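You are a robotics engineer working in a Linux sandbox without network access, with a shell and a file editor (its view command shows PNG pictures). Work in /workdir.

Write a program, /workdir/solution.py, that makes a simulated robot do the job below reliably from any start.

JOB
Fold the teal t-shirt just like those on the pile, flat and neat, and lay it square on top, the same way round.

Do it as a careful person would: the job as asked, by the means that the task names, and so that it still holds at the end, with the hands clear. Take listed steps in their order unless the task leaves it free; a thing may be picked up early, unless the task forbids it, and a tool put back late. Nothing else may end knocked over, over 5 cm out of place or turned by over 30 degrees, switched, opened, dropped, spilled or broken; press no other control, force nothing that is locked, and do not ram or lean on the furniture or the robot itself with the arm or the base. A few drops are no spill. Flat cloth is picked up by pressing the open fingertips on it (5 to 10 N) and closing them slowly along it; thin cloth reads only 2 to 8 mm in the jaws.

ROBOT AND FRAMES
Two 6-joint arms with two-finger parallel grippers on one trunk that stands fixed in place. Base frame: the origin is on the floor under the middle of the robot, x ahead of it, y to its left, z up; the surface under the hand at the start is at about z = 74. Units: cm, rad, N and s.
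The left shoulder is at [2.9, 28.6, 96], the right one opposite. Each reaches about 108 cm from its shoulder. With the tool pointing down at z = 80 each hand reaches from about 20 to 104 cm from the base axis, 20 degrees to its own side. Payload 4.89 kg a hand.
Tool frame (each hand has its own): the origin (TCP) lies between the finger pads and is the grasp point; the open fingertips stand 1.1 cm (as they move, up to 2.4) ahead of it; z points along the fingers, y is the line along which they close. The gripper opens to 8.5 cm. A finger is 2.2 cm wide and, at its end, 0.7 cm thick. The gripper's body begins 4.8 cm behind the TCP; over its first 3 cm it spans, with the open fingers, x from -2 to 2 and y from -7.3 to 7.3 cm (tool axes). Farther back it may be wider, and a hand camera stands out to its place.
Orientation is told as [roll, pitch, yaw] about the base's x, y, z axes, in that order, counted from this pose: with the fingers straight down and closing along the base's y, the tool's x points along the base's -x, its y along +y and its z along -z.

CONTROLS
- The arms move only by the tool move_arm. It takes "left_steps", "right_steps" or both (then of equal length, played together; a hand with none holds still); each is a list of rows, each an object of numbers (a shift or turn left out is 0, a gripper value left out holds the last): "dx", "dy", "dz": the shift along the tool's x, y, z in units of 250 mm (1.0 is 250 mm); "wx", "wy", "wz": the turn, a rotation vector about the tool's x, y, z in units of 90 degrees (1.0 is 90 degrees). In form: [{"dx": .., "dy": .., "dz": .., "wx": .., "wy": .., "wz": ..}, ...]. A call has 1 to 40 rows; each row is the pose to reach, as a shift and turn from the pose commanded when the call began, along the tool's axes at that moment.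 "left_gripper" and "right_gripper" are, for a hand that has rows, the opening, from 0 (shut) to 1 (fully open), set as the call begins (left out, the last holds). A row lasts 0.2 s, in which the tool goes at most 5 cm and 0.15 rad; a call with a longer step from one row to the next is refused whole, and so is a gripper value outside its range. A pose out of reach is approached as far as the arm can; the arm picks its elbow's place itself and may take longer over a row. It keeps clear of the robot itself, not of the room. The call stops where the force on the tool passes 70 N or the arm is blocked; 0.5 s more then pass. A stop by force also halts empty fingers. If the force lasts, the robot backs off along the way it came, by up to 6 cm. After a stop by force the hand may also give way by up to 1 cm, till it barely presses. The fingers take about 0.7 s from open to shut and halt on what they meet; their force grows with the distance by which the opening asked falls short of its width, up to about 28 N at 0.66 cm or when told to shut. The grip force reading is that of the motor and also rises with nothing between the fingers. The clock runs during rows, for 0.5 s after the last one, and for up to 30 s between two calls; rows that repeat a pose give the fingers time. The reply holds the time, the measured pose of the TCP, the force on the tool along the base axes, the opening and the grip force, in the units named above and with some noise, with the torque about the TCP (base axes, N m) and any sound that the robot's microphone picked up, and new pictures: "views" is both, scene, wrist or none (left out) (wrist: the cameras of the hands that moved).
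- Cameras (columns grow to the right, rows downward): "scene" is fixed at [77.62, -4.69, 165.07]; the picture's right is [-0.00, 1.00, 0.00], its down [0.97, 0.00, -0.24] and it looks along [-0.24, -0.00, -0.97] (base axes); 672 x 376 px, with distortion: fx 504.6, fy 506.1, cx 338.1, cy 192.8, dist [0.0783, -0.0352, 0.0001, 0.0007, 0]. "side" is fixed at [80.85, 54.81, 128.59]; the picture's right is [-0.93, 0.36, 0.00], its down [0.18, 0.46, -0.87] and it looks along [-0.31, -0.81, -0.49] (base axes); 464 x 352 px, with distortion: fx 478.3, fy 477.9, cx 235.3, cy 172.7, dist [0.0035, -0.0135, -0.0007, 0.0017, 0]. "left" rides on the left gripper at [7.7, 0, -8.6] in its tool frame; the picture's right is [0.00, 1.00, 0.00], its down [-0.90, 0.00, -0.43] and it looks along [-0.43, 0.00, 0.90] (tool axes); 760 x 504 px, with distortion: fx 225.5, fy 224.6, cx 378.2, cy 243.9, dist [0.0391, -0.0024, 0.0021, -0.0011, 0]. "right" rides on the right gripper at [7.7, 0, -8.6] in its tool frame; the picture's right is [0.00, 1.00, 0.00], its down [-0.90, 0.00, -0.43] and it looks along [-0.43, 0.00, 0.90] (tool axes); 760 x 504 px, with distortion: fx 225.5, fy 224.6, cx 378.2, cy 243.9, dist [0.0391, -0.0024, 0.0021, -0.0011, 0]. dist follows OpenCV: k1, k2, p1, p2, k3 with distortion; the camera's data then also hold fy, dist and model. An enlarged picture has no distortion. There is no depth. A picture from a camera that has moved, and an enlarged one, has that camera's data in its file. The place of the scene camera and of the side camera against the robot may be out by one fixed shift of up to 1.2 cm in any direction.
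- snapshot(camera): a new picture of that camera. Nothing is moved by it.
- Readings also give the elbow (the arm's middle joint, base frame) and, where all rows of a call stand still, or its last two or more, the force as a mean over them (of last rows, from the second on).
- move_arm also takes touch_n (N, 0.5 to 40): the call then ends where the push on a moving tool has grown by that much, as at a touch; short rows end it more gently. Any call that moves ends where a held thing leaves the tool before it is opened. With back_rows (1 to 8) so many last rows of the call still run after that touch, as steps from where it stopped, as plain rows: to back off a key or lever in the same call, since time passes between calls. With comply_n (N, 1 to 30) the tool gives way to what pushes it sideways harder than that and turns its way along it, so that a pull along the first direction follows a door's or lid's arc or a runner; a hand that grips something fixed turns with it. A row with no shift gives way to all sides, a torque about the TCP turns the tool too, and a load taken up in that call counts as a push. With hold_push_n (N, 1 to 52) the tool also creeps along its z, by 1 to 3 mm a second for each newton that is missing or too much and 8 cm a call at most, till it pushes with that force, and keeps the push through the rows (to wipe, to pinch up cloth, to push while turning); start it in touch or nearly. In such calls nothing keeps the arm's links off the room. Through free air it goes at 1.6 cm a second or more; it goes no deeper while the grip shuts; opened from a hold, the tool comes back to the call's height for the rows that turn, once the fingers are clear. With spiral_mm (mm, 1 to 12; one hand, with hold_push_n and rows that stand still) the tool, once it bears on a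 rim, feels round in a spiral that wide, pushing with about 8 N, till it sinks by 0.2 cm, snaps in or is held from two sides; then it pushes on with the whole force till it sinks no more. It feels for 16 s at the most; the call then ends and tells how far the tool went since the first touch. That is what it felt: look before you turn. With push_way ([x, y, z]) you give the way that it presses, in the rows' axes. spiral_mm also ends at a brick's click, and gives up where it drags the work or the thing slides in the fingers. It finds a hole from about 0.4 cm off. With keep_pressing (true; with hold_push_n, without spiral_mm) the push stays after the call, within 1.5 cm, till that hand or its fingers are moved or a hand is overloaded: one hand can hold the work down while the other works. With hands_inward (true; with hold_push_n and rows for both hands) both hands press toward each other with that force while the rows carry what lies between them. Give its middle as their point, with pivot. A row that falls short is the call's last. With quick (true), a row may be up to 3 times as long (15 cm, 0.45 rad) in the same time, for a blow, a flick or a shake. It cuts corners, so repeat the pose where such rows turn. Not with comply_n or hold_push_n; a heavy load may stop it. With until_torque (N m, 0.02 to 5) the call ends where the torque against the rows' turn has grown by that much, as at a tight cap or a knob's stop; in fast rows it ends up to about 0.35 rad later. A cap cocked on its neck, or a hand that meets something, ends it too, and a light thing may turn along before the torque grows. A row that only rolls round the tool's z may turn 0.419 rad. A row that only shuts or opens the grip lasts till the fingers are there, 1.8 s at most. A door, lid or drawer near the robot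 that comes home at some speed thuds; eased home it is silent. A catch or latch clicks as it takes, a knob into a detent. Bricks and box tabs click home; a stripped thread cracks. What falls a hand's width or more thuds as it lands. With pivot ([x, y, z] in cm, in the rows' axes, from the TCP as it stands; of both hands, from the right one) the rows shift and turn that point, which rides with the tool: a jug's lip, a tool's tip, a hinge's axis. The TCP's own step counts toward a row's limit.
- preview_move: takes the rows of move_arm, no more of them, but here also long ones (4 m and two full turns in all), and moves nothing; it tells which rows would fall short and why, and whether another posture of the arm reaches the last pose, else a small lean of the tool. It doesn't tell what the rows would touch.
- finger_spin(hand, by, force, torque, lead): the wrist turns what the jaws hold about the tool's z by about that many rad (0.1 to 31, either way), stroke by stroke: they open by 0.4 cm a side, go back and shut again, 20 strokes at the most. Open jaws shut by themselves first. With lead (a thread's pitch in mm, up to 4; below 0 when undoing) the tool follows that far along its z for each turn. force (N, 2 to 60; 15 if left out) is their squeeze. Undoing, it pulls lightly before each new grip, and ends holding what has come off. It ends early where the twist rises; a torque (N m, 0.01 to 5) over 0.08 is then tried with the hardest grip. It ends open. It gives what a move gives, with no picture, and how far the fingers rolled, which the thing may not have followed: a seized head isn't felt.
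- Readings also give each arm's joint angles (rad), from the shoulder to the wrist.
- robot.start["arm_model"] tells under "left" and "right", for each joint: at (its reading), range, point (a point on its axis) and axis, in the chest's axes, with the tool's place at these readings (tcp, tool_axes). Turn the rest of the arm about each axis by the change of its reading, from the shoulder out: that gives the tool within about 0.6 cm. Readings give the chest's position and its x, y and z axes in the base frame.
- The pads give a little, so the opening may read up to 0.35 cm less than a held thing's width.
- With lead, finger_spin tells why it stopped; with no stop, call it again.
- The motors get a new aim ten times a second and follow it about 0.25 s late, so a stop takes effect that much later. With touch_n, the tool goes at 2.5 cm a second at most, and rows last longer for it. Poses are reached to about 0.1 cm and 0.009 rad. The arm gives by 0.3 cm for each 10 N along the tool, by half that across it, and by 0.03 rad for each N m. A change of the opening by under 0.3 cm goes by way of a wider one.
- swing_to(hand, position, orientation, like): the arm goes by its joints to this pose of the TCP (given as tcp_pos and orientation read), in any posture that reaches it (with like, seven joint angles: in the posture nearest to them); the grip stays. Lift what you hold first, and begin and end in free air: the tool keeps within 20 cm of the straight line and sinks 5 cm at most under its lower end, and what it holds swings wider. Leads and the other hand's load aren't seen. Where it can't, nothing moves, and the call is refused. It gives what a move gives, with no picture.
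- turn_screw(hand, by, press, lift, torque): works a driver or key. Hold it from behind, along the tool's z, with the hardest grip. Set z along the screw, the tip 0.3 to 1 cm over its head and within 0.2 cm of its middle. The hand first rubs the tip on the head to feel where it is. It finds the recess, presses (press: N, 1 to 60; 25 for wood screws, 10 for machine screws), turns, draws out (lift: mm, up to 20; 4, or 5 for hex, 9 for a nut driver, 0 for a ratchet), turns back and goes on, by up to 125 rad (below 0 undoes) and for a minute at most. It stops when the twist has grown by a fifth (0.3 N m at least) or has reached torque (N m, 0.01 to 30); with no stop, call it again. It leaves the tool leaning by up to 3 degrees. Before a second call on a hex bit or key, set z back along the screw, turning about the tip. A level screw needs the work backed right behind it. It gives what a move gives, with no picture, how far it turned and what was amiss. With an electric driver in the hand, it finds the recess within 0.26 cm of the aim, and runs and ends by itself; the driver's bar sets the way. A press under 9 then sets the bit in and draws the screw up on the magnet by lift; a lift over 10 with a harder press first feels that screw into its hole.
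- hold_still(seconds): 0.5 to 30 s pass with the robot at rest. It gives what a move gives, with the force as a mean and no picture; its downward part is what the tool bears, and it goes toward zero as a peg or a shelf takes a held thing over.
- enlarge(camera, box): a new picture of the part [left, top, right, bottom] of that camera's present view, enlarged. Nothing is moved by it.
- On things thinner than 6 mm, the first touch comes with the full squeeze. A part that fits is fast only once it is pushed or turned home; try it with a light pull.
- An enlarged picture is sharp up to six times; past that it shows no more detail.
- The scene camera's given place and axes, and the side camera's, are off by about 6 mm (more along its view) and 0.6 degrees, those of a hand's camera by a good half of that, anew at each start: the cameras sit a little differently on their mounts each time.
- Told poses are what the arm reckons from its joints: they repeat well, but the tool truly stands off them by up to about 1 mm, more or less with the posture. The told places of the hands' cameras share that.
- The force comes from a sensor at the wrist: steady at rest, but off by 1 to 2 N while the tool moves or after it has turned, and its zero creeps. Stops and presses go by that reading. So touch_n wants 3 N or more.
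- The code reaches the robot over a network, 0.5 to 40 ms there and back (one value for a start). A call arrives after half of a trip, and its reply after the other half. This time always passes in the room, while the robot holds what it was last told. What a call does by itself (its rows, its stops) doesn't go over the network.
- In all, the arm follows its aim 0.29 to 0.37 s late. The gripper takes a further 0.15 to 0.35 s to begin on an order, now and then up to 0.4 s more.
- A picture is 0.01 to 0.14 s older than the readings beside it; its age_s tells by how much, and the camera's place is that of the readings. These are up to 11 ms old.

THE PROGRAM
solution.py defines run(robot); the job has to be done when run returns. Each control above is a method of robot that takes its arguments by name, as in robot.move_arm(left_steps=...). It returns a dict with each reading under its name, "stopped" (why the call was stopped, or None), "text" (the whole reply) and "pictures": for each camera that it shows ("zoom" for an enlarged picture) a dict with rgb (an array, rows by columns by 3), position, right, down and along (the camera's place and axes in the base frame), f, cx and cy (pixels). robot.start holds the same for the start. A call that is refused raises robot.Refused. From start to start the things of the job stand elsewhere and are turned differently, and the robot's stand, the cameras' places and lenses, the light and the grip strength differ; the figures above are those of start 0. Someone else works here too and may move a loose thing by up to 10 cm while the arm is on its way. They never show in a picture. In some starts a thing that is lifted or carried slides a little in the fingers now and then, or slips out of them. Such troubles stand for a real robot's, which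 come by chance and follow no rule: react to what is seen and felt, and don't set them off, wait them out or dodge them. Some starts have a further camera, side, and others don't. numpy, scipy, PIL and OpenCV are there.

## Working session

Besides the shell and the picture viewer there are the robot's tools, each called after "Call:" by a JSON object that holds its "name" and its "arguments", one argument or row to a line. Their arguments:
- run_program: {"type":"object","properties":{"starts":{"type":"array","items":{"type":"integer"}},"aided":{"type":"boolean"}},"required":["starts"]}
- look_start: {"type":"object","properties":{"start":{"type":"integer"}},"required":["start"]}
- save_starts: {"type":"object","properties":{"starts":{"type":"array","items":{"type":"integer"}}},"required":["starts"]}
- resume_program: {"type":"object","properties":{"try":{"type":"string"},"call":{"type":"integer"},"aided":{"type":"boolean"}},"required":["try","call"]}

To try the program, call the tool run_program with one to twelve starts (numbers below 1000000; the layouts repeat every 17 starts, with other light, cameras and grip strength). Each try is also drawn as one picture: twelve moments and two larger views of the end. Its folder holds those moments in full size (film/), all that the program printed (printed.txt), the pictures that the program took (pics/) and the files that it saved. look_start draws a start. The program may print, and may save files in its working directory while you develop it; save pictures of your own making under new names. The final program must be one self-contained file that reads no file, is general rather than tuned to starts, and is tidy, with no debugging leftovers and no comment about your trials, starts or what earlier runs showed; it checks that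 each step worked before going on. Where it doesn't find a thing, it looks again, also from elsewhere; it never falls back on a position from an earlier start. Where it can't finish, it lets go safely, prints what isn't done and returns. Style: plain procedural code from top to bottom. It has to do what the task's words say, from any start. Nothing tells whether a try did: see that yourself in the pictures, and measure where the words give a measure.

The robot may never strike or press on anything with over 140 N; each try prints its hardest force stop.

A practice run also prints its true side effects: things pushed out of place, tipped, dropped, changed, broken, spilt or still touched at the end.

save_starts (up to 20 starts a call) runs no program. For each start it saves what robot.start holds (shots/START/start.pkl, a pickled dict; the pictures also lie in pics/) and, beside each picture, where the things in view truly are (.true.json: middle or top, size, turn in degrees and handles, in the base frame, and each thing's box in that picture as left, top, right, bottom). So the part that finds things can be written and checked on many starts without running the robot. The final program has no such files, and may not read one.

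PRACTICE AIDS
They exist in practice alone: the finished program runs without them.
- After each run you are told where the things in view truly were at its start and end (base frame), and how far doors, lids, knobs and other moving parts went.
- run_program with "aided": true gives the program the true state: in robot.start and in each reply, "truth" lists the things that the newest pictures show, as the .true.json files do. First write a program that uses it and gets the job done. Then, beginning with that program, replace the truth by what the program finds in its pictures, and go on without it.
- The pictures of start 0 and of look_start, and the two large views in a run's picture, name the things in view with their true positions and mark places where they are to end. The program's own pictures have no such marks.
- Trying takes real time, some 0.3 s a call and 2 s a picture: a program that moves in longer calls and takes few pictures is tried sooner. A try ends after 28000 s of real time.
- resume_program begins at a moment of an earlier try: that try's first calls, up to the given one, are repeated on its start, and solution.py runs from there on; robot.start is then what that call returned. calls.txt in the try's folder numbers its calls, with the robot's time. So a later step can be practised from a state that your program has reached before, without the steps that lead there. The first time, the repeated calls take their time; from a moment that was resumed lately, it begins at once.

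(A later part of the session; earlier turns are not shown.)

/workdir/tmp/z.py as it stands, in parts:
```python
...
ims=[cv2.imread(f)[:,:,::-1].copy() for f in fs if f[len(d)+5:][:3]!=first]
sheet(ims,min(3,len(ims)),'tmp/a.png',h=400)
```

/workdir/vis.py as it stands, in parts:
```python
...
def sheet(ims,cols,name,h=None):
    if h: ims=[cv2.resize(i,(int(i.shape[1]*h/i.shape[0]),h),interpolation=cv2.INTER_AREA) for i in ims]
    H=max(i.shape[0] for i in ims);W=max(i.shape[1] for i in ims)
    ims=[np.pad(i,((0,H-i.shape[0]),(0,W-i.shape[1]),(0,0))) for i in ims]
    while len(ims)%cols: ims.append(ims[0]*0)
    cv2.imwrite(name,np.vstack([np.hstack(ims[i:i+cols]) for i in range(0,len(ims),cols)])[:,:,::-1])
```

View /workdir/tmp/a1.png

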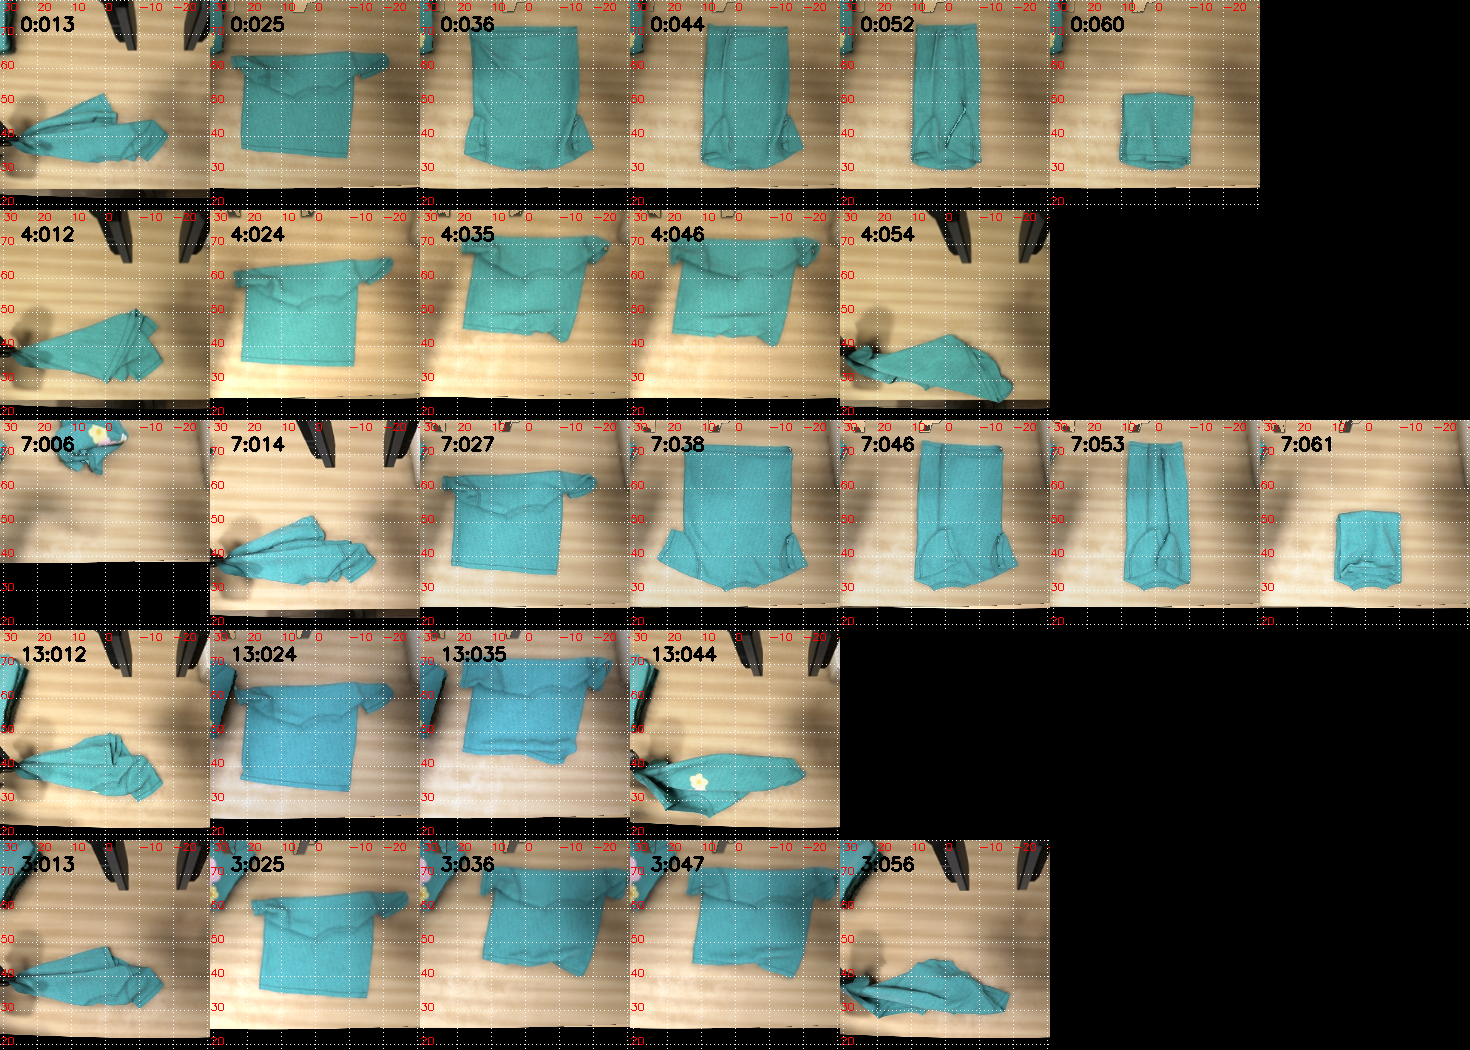

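View /workdir/tmp/a2.png

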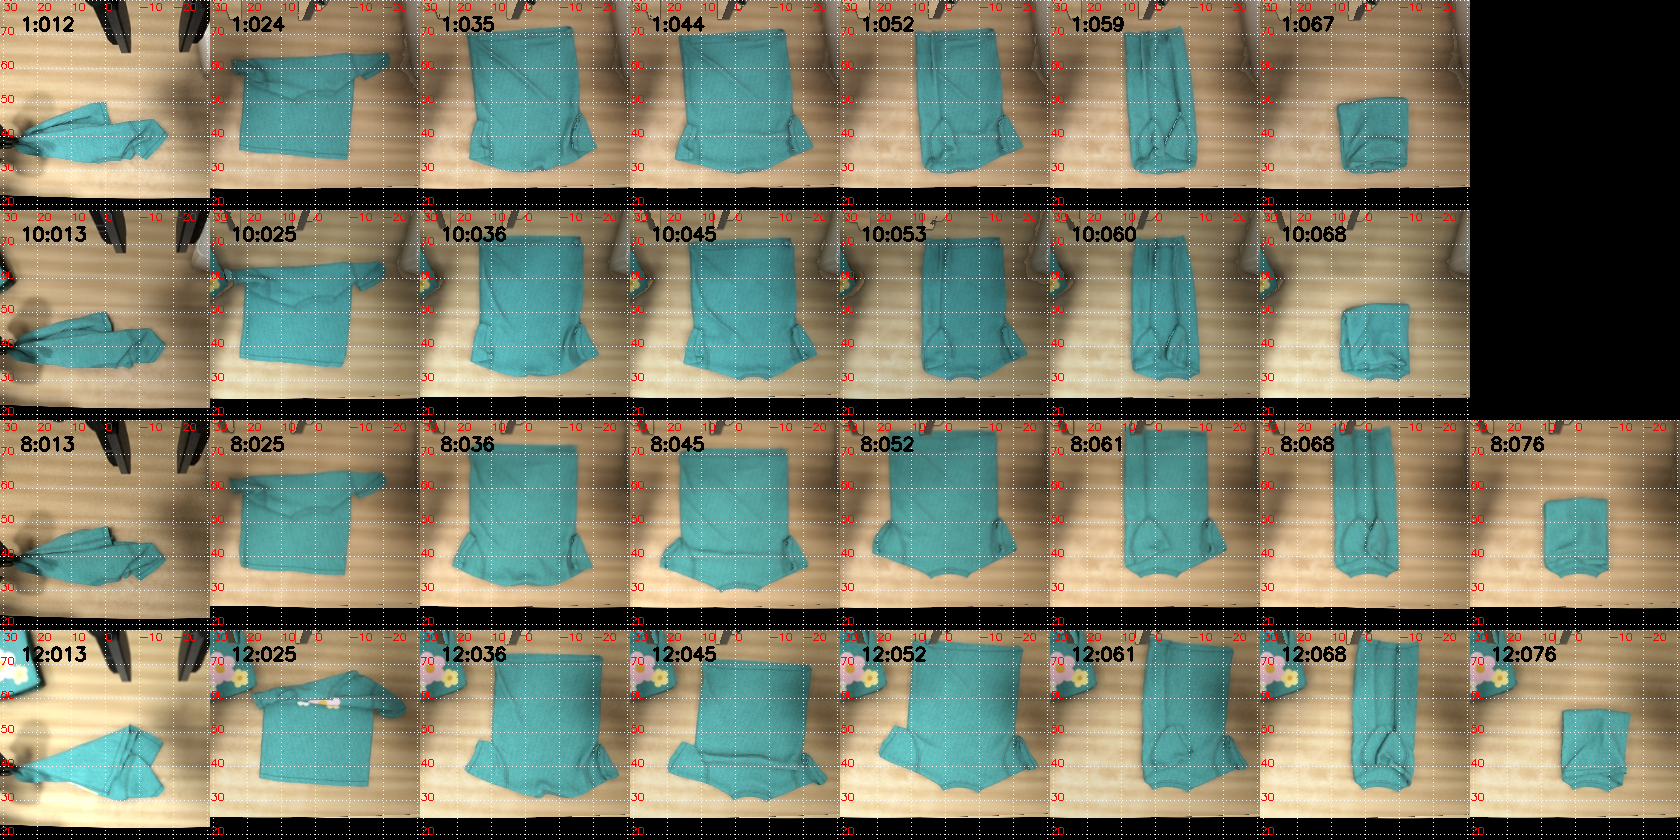

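View /workdir/tmp/a3.png

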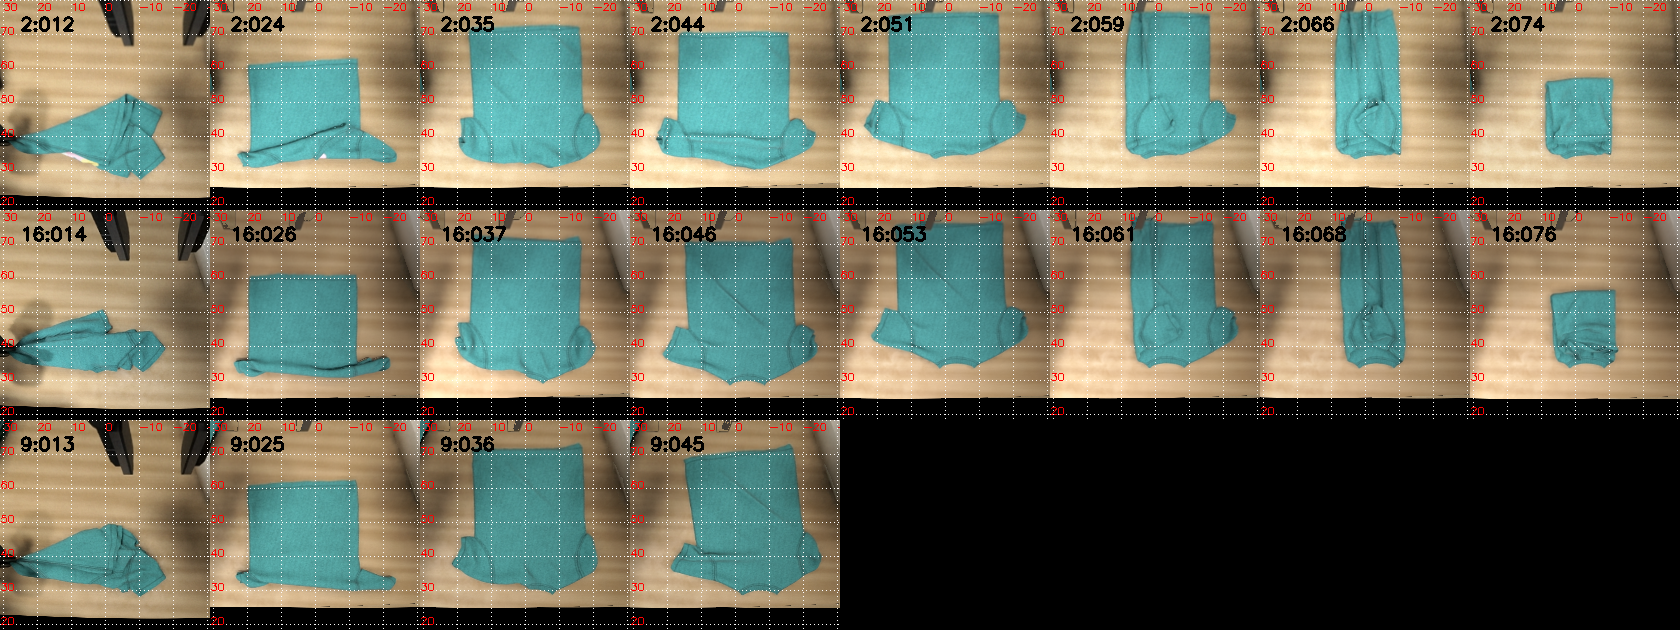

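```bash
cd /workdir && cat > tmp/zz.py <<'E'
import glob,cv2,sys; sys.path.insert(0,'/workdir')
from vis import *
ims=[]; n=int(sys.argv[3]) if len(sys.argv)>3 else 4
for s in sys.argv[2].split(','):
    fs=sorted(glob.glob(f'runs/{sys.argv[1]}_start{s}/pics/*zoom.png'))[-n:]
    r=[]
    for f in fs:
        im=cv2.imread(f)[:,:,::-1].copy(); h,w=im.shape[:2]; im=cv2.resize(im,(int(w*320/h),320),interpolation=cv2.INTER_AREA)
        c=np.zeros((320,400,3),np.uint8); w=im.shape[1]
        if w>400: c[:]=im[:,(w-400)//2:(w-400)//2+400]
        else: c[:,:w]=im
        cv2.putText(c,s+':'+f[-12:-9],(5,22),0,0.7,(255,0,0),2); r.append(c)
    ims+=[r[0]*0]*(n-len(r))+r
sheet(ims,n,'tmp/a.png')
E
python3 tmp/zz.py 021 0,7,10,1 5; cp tmp/a.png tmp/a1.png; python3 tmp/zz.py 021 8,12,2,16 5; for s in 7 10 0; do echo == $s; grep -A26 -E "^packet" runs/021_start$s/log.txt | grep -v LOOK | cut -c1-200 ; done
```

```text
== 7
packet 22.73 [8.88, 8.87, 8.89, 8.95, 9.14, 9.15] [9.37, 9.43, 9.61, 9.86, 9.86, 10.11] 19.46
t=120.0  ('l', [69.82, 48.16, 107.63], [1.5, -2.3, -1.6], 3.52, 0.0)
t=122.2  ('l', [69.85, 34.19, 107.59], [1.4, -2.6, -1.3], 3.52, 0.0)
PILE [66.84, 40.95] -114.32 18.44 22.29 3.1 [-0.14, -4.74]
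t=126.0  ('l', [60.71, 16.05, 98.45], [3.7, -4.7, -2.0], 3.52, 0.0) ('r', [60.7, -16.28, 98.34], [0.4, -0.9, -0.5], 3.52, 0.2)
t=127.8  ('l', [55.37, 10.11, 86.76], [4.3, -7.6, -0.7], 4.4, 0.2) ('r', [55.27, -10.35, 86.7], [-0.3, 0.7, -0.3], 4.4, 0.1)
t=130.2  ('l', [50.02, 6.56, 77.67], [4.9, -7.6, -0.8], 4.4, 0.1) ('r', [49.86, -6.79, 77.6], [0.4, 0.1, 0.0], 4.4, 0.2)
t=132.8  ('l', [50.89, 7.15, 76.73], [3.0, -9.6, 4.8], 0.72, 16.3) ('r', [50.79, -7.31, 76.75], [-3.2, 1.8, 6.8], 0.92, 23.9)
t=136.8  ('l', [38.8, 7.76, 102.6], [5.4, -7.2, -4.1], 0.6, 13.9) ('r', [38.82, -8.06, 102.59], [0.5, 0.8, -0.2], 0.84, 22.2)
t=141.9  ('l', [77.58, 44.78, 99.58], [4.9, -4.3, -6.5], 0.52, 23.6) ('r', [71.29, 30.25, 98.97], [2.9, -2.9, -2.3], 0.76, 20.5)
t=145.3  ('l', [60.69, 52.56, 80.37], [8.7, -6.6, 4.4], 0.68, 23.4) ('r', [54.42, 37.78, 80.34], [8.6, -2.8, 11.7], 0.84, 22.3)
t=147.7  ('l', [60.75, 52.6, 80.58], [5.2, -5.6, -3.5], 2.52, 0.0) ('r', [54.41, 37.76, 80.58], [1.5, -2.0, 1.0], 2.52, 0.0)
t=149.4  ('l', [57.7, 55.99, 89.19], [5.0, -6.8, -4.3], 2.52, 0.1) ('r', [49.67, 37.7, 88.65], [1.4, -1.0, -1.4], 2.48, 0.0)
t=153.5  ('r', [44.92, -36.08, 104.41], [0.7, -2.3, -3.1], 3.48, 0.1)
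t=155.9  ('l', [69.8, 41.1, 110.61], [1.7, -2.5, -0.9], 3.52, 0.1)
END 22.27 23.62 [-1.7, -3.72] [-2.07, -7.75]
== 10
packet 22.6 [9.97, 10.05, 10.22, 10.46, 10.6, 10.75] [9.88, 9.49, 9.35, 9.39, 9.34, 9.35] 20.64
t=132.7  ('l', [65.45, 44.46, 107.35], [-1.0, -0.6, 0.6], 3.47, 0.1)
t=134.3  ('l', [65.51, 30.41, 107.32], [-0.9, 0.5, 0.4], 3.47, 0.1)
PILE [62.61, 37.35] -60.78 18.41 22.1 3.14 [-0.1, -4.67]
t=138.3  ('l', [60.33, 14.08, 98.28], [2.0, -2.7, -0.1], 3.47, 0.1) ('r', [60.25, -18.12, 98.39], [-1.1, -1.7, 1.9], 3.54, 0.0)
t=140.2  ('l', [54.31, 9.04, 86.7], [2.6, -3.3, -0.2], 4.35, 0.1) ('r', [55.49, -12.78, 86.74], [-1.3, -1.7, 0.2], 4.39, 0.0)
t=142.6  ('l', [49.1, 5.02, 77.65], [2.2, -3.6, -0.2], 4.35, 0.1) ('r', [49.93, -9.4, 77.7], [-1.3, -2.0, 0.2], 4.39, 0.4)
t=149.3  ('l', [50.06, 5.76, 76.74], [0.7, -5.5, 4.8], 0.75, 17.0) ('r', [50.91, -9.93, 76.8], [-3.5, -0.5, 6.8], 0.88, 20.0)
t=152.6  ('l', [37.89, 5.79, 102.36], [1.6, -4.6, -2.6], 0.65, 13.8) ('r', [38.82, -11.46, 102.34], [-2.0, -2.6, 1.5], 0.75, 15.6)
t=157.5  ('l', [65.48, 48.92, 99.1], [1.0, -1.3, -2.1], 0.51, 32.1) ('r', [74.13, 33.7, 99.16], [-3.1, -2.1, 3.6], 0.75, 15.6)
t=160.6  left hand out of reach, approached as far as the arm can: row 12 (row 12: the arm would meet the robot's body; short by 1.0 cm and 0.017 rad) ('l', [52.25, 41.46, 82.48], [1.9, -1.9, -1.2], 0
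t=161.8  ('l', [52.25, 41.46, 82.48], [1.7, -2.0, -1.2], 2.52, 0.0) ('r', [60.13, 25.95, 81.83], [-2.4, -2.4, 3.4], 2.55, 0.2)
t=162.7  left hand out of reach, approached as far as the arm can: row 1 (row 1: the arm would meet the robot's body; short by 4.2 cm and 0.105 rad) ('l', [52.25, 41.46, 82.49], [0.5, -1.9, -2.1], 2.5
t=167.6  ('r', [45.04, -35.91, 104.67], [-0.1, -0.1, 0.0], 3.57, 0.1)
t=169.1  left hand out of reach, approached as far as the arm can: row 1 (row 1: the arm would meet the robot's body; short by 3.0 cm and 0.0 rad) ('l', [52.26, 41.45, 82.48], [0.9, -1.9, -2.6], 3.54,
== 0
packet 22.01 [9.44, 9.46, 9.24, 9.51, 9.79, 10.06] [10.58, 10.55, 10.27, 10.0, 9.98, 9.95] 20.66
t=114.2  ('l', [77.07, 42.85, 107.48], [-1.0, -3.9, -3.3], 3.53, 0.1)
t=115.7  ('l', [77.14, 28.85, 107.48], [-1.2, -3.1, -3.9], 3.53, 0.1)
PILE [74.12, 35.75] -90.0 18.5 22.24 3.79 [-0.24, -4.74]
t=119.9  ('l', [60.42, 15.87, 98.54], [-1.4, -7.9, -7.8], 3.53, 0.0) ('r', [60.26, -16.29, 98.39], [1.8, -0.1, 0.4], 3.48, 0.2)
t=121.8  ('l', [54.95, 10.84, 86.81], [-1.9, -6.7, -8.4], 4.44, 0.0) ('r', [54.99, -11.18, 86.81], [3.3, -1.0, -1.9], 4.39, 0.1)
t=124.3  ('l', [49.6, 7.09, 77.8], [-1.9, -6.6, -8.8], 4.44, 0.4) ('r', [49.61, -7.55, 77.81], [4.0, -0.2, -2.1], 4.39, 0.1)
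t=131.8  ('l', [50.51, 7.73, 76.79], [-3.4, -8.2, -4.7], 0.79, 15.1) ('r', [50.56, -8.18, 76.81], [1.4, 0.4, 4.3], 0.79, 26.4)
t=135.1  ('l', [38.26, 8.34, 102.61], [-1.1, -7.6, -9.3], 0.77, 13.9) ('r', [38.38, -8.97, 102.61], [1.8, 0.6, -0.8], 0.72, 23.1)
t=139.4  ('l', [82.22, 44.48, 99.6], [0.0, -6.4, -6.8], 0.72, 13.4) ('r', [82.14, 27.07, 99.42], [-0.4, 1.2, 1.5], 0.67, 23.6)
t=143.0  ('l', [64.3, 44.52, 80.78], [1.6, -7.2, -4.8], 0.77, 14.5) ('r', [64.31, 27.04, 80.62], [0.6, 2.3, 1.8], 0.67, 23.3)
t=144.4  ('l', [64.21, 44.5, 80.72], [0.1, -5.2, -7.3], 2.47, 0.1) ('r', [64.3, 26.99, 80.62], [0.7, -1.3, 2.5], 2.52, 0.1)
t=146.1  ('l', [60.04, 46.47, 89.79], [-0.7, -5.8, -8.7], 2.47, 0.0) ('r', [60.12, 24.95, 89.63], [0.3, -0.8, -1.0], 2.47, 0.2)
t=149.8  ('r', [44.92, -35.98, 104.49], [6.2, -0.7, -0.3], 3.48, 0.1)
t=152.9  ('l', [77.19, 35.81, 110.57], [-0.9, -3.6, -3.8], 3.48, 0.1)
END 22.0 24.73 [0.0, -0.75] [0.34, -3.7]
```

View /workdir/tmp/a1.png

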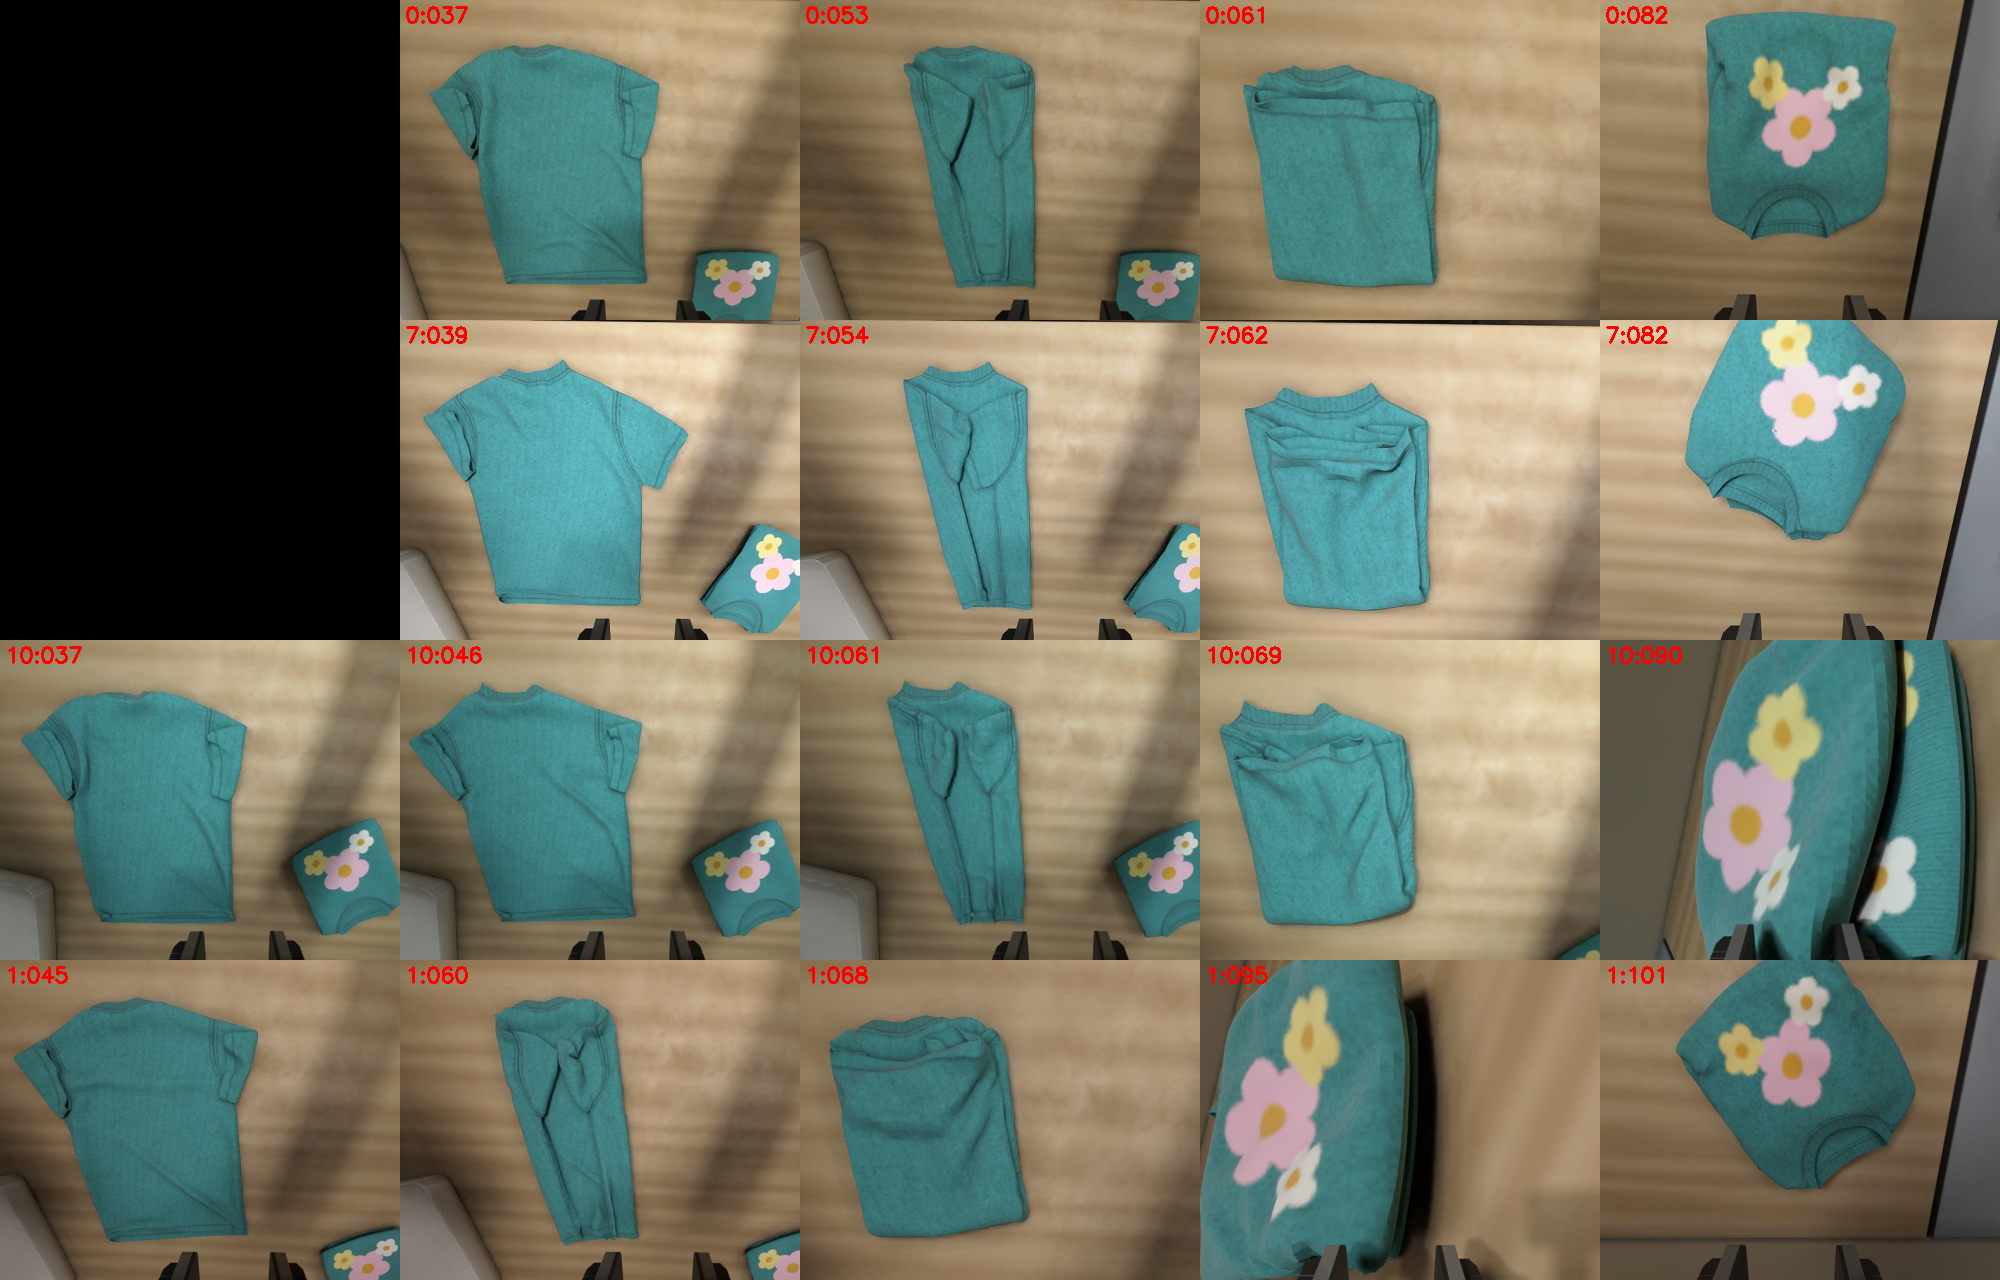

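View /workdir/tmp/a.png

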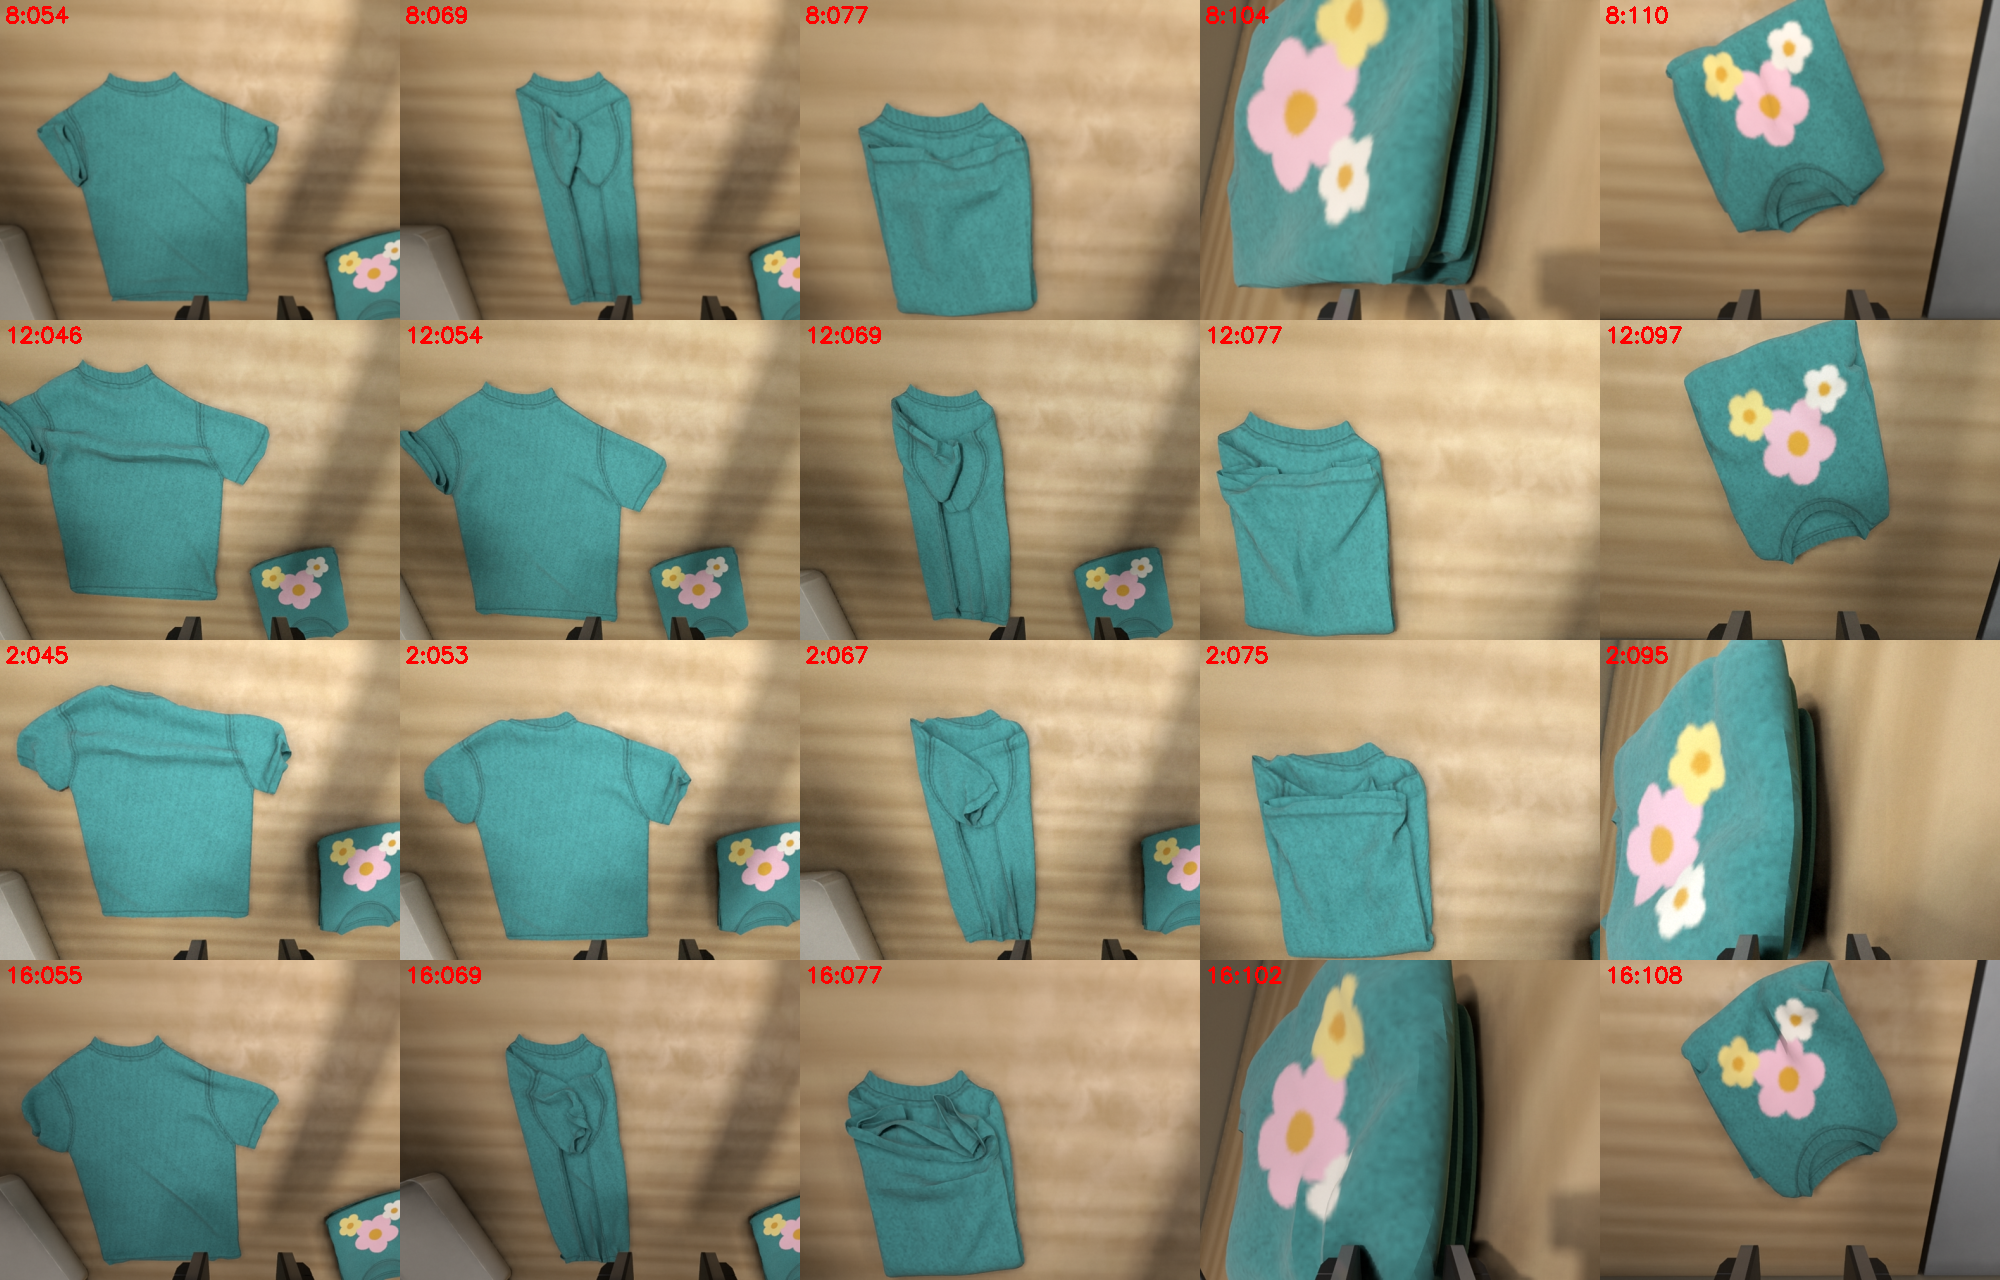

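```bash
cd /workdir && grep -hE "robot's body|out of reach" runs/021_*/log.txt | cut -c1-330 | head -30; grep -c "left the tool" runs/02[01]_*/log.txt | grep -v ":0"; grep -h "^PILE" runs/02[01]_*/log.txt | awk '{print $7}' | tr '\n' ' '; cat kin.py; tail -5 runs/021_start10/calls.txt | cut -c1-300
```

```text
t=164.4  left hand out of reach, approached as far as the arm can: row 2 (row 2: the arm would meet the robot's body; short by 0.4 cm and 0.0 rad) ('l', [49.39, 42.48, 81.31], [0.5, -0.1, 1.3], 2.48, 0.0) ('r', [57.91, 22.99, 81.25], [-2.2, 1.6, 0.4], 2.56, 0.0)
t=170.8  left hand out of reach, approached as far as the arm can: row 1 (row 1: the arm would meet the robot's body; short by 3.0 cm and 0.0 rad) ('l', [49.42, 42.51, 81.33], [0.1, 0.4, 2.1], 3.48, 0.0)
t=171.8  left hand out of reach, approached as far as the arm can: row 1 (row 1: the arm would meet the robot's body; short by 3.0 cm and 0.0 rad) ('l', [49.42, 42.51, 81.33], [0.0, 0.3, 2.3], 3.48, 0.0)
t=160.6  left hand out of reach, approached as far as the arm can: row 12 (row 12: the arm would meet the robot's body; short by 1.0 cm and 0.017 rad) ('l', [52.25, 41.46, 82.48], [1.9, -1.9, -1.2], 0.51, 31.6) ('r', [60.07, 25.97, 81.85], [-2.4, -2.1, 3.5], 0.75, 15.1)
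t=162.7  left hand out of reach, approached as far as the arm can: row 1 (row 1: the arm would meet the robot's body; short by 4.2 cm and 0.105 rad) ('l', [52.25, 41.46, 82.49], [0.5, -1.9, -2.1], 2.52, 0.1) ('r', [57.44, 23.35, 81.21], [-2.4, -2.4, 3.6], 2.55, 0.1)
t=169.1  left hand out of reach, approached as far as the arm can: row 1 (row 1: the arm would meet the robot's body; short by 3.0 cm and 0.0 rad) ('l', [52.26, 41.45, 82.48], [0.9, -1.9, -2.6], 3.54, 0.1)
t=180.4  left hand out of reach, approached as far as the arm can: row 1 (row 1: the arm would meet the robot's body; short by 0.8 cm and 0.017 rad) ('l', [49.99, 43.74, 80.5], [-4.5, -3.2, -0.4], 2.48, 0.1) ('r', [56.88, 27.65, 80.29], [4.1, 4.7, 0.2], 2.57, 0.7)
t=186.4  left hand out of reach, approached as far as the arm can: row 1 (row 1: the arm would meet the robot's body; short by 3.0 cm and 0.0 rad) ('l', [49.97, 43.74, 80.53], [-4.6, -2.9, -0.8], 3.46, 0.1)
t=187.3  left hand out of reach, approached as far as the arm can: row 1 (row 1: the arm would meet the robot's body; short by 3.0 cm and 0.0 rad) ('l', [49.97, 43.74, 80.53], [-4.7, -2.8, -0.8], 3.46, 0.0)
t=168.2  left hand out of reach, approached as far as the arm can: row 2 (row 2: the arm would meet the robot's body; short by 0.5 cm and 0.017 rad) ('l', [45.24, 46.35, 81.1], [1.0, 2.3, 0.2], 2.48, 0.1) ('r', [49.12, 26.57, 80.79], [3.4, 2.2, -1.2], 2.48, 0.0)
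t=174.4  left hand out of reach, approached as far as the arm can: row 1 (row 1: the arm would meet the robot's body; short by 2.5 cm and 0.0 rad) ('l', [44.95, 46.54, 81.4], [0.4, 2.3, 0.6], 3.48, 0.1)
t=181.1  left hand out of reach, approached as far as the arm can: row 2 (row 2: the arm would meet the robot's body; short by 1.3 cm and 0.017 rad) ('l', [48.64, 45.65, 80.66], [0.0, -0.8, 0.3], 2.49, 0.0) ('r', [54.69, 27.03, 80.5], [-0.9, 1.0, 0.7], 2.63, 0.0)
t=187.3  left hand out of reach, approached as far as the arm can: row 1 (row 1: the arm would meet the robot's body; short by 3.0 cm and 0.0 rad) ('l', [48.67, 45.68, 80.65], [-0.4, -0.3, 0.8], 3.47, 0.1)
t=188.2  left hand out of reach, approached as far as the arm can: row 1 (row 1: the arm would meet the robot's body; short by 3.0 cm and 0.0 rad) ('l', [48.67, 45.68, 80.65], [-0.7, 0.0, 0.8], 3.47, 0.0)
t=98.5  left hand out of reach, approached as far as the arm can: row 6 (row 6: the arm would meet the other arm; short by 4.4 cm and 0.052 rad) right hand out of reach, approached as far as the arm can: row 6 (row 6: the arm would meet the other arm; short by 3.1 cm and 0.052 rad) ('l', [44.78, -6.08, 94.21], [-1.0, 0.8, 0.5], 
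t=99.2 stopped in row 1 (left hand): the arm was blocked (arm near the other  left hand out of reach, approached as far as the arm can: row 1 (row 1: the arm would meet the other arm; short by 2.6 cm and 0.035 rad) right hand out of reach, approached as far as the arm can: row 1 (row 1: the arm would meet the other arm; short by
t=99.8 stopped in row 1 (left hand): the arm was blocked (arm near the other  left hand out of reach, approached as far as the arm can: row 1 (row 1: the arm would meet the other arm; short by 3.5 cm and 0.052 rad) right hand out of reach, approached as far as the arm can: row 1 (row 1: the arm would meet the other arm; short by
3.87 4.02 3.48 3.14 4.44 3.63 3.54 3.35 3.34 3.46 3.77 3.83 3.95 4.11 3.04 3.7 3.98 3.72 3.79 3.48 3.58 4.05 3.05 3.14 3.68 3.58 4.45 3.31 3.41 3.45 3.77 3.83 3.73 4.02 3.22 3.1 3.64 3.75 3.49 4.09 import numpy as np, pickle
from scipy.spatial.transform import Rotation as Rot
from scipy.optimize import least_squares
AM=pickle.load(open('/workdir/shots/0/start.pkl','rb'))['arm_model']
J=[0,1,3,4,5,6]
DOWN=np.diag([-1.,1,-1])
def ori(yaw=0,pitch=0,roll=0): return Rot.from_euler('xyz',[roll,pitch,yaw]).as_matrix()@DOWN
def fk(h,q):
    m=AM[h]; R=np.eye(3); t=np.zeros(3); pts=[]
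    for j,a in zip(J,q):
        p=np.array(m['point'][j]); pts.append(R@p+t+[0,0,96])
        r=Rot.from_rotvec(np.array(m['axis'][j])*(a-m['at'][j])).as_matrix()
        t=t+R@(p-r@p); R=R@r
    return R@np.array(m['tcp'])+t+[0,0,96], R@np.array(m['tool_axes']).T, pts
def ik(h,p,R,q0=None):
    m=AM[h]
    if q0 is None: q0=np.array(m['at'])[J]
    rg=np.array(m['range'])[J]
    def f(q):
        a,b,_=fk(h,q); return np.r_[a-p,30*Rot.from_matrix(b.T@R).as_rotvec()]
    s=least_squares(f,np.clip(q0,rg[:,0]+1e-3,rg[:,1]-1e-3),bounds=(rg[:,0],rg[:,1]),max_nfev=40)
    return s.x,np.linalg.norm(s.fun)
def follow(h,poses,q=None,n=6,show=True):
    if q is None: q=np.array(AM[h]['at'])[J]
    for p,R in poses:
        p=np.array(p,float); a,b,_=fk(h,q); w=Rot.from_matrix(b.T@R).as_rotvec(); worst=0
        for t in np.arange(1,n+1)/n:
            q,e=ik(h,a+(p-a)*t,b@Rot.from_rotvec(w*t).as_matrix(),q); worst=max(worst,e)
        pts=fk(h,q)[2]
        if show: print(h,p,'q',q.round(2),'err %.1f worst %.1f'%(e,worst),'elbow',pts[2].round(),'w1',pts[3].round(),'w2',pts[4].round())
    return q
def frame(z,x):
    z=np.array(z,float);z/=np.linalg.norm(z);x=np.array(x,float);x-=z*(x@z);x/=np.linalg.norm(x)
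    return np.stack([x,np.cross(z,x),z],1)
63 161.8 s move_arm
64 162.7 s move_arm
65 167.6 s move_arm
66 169.1 s move_arm
67 169.2 s enlarge
```

```bash
cd /workdir && python3 - <<'E'
import glob,cv2
from vis import *
ims=[]
for s in (0,7,10,12,2,8,1,16):
    fs=sorted(glob.glob(f'runs/021_start{s}/pics/*scene.png'))
    for f in fs[-2:]:
        im=cv2.imread(f)[:,:,::-1].copy(); cv2.putText(im,f'{s}',(5,22),0,0.7,(255,0,0),2); ims.append(im)
sheet(ims,4,'tmp/a.png',h=280)
E
```

```text
(no output)
```

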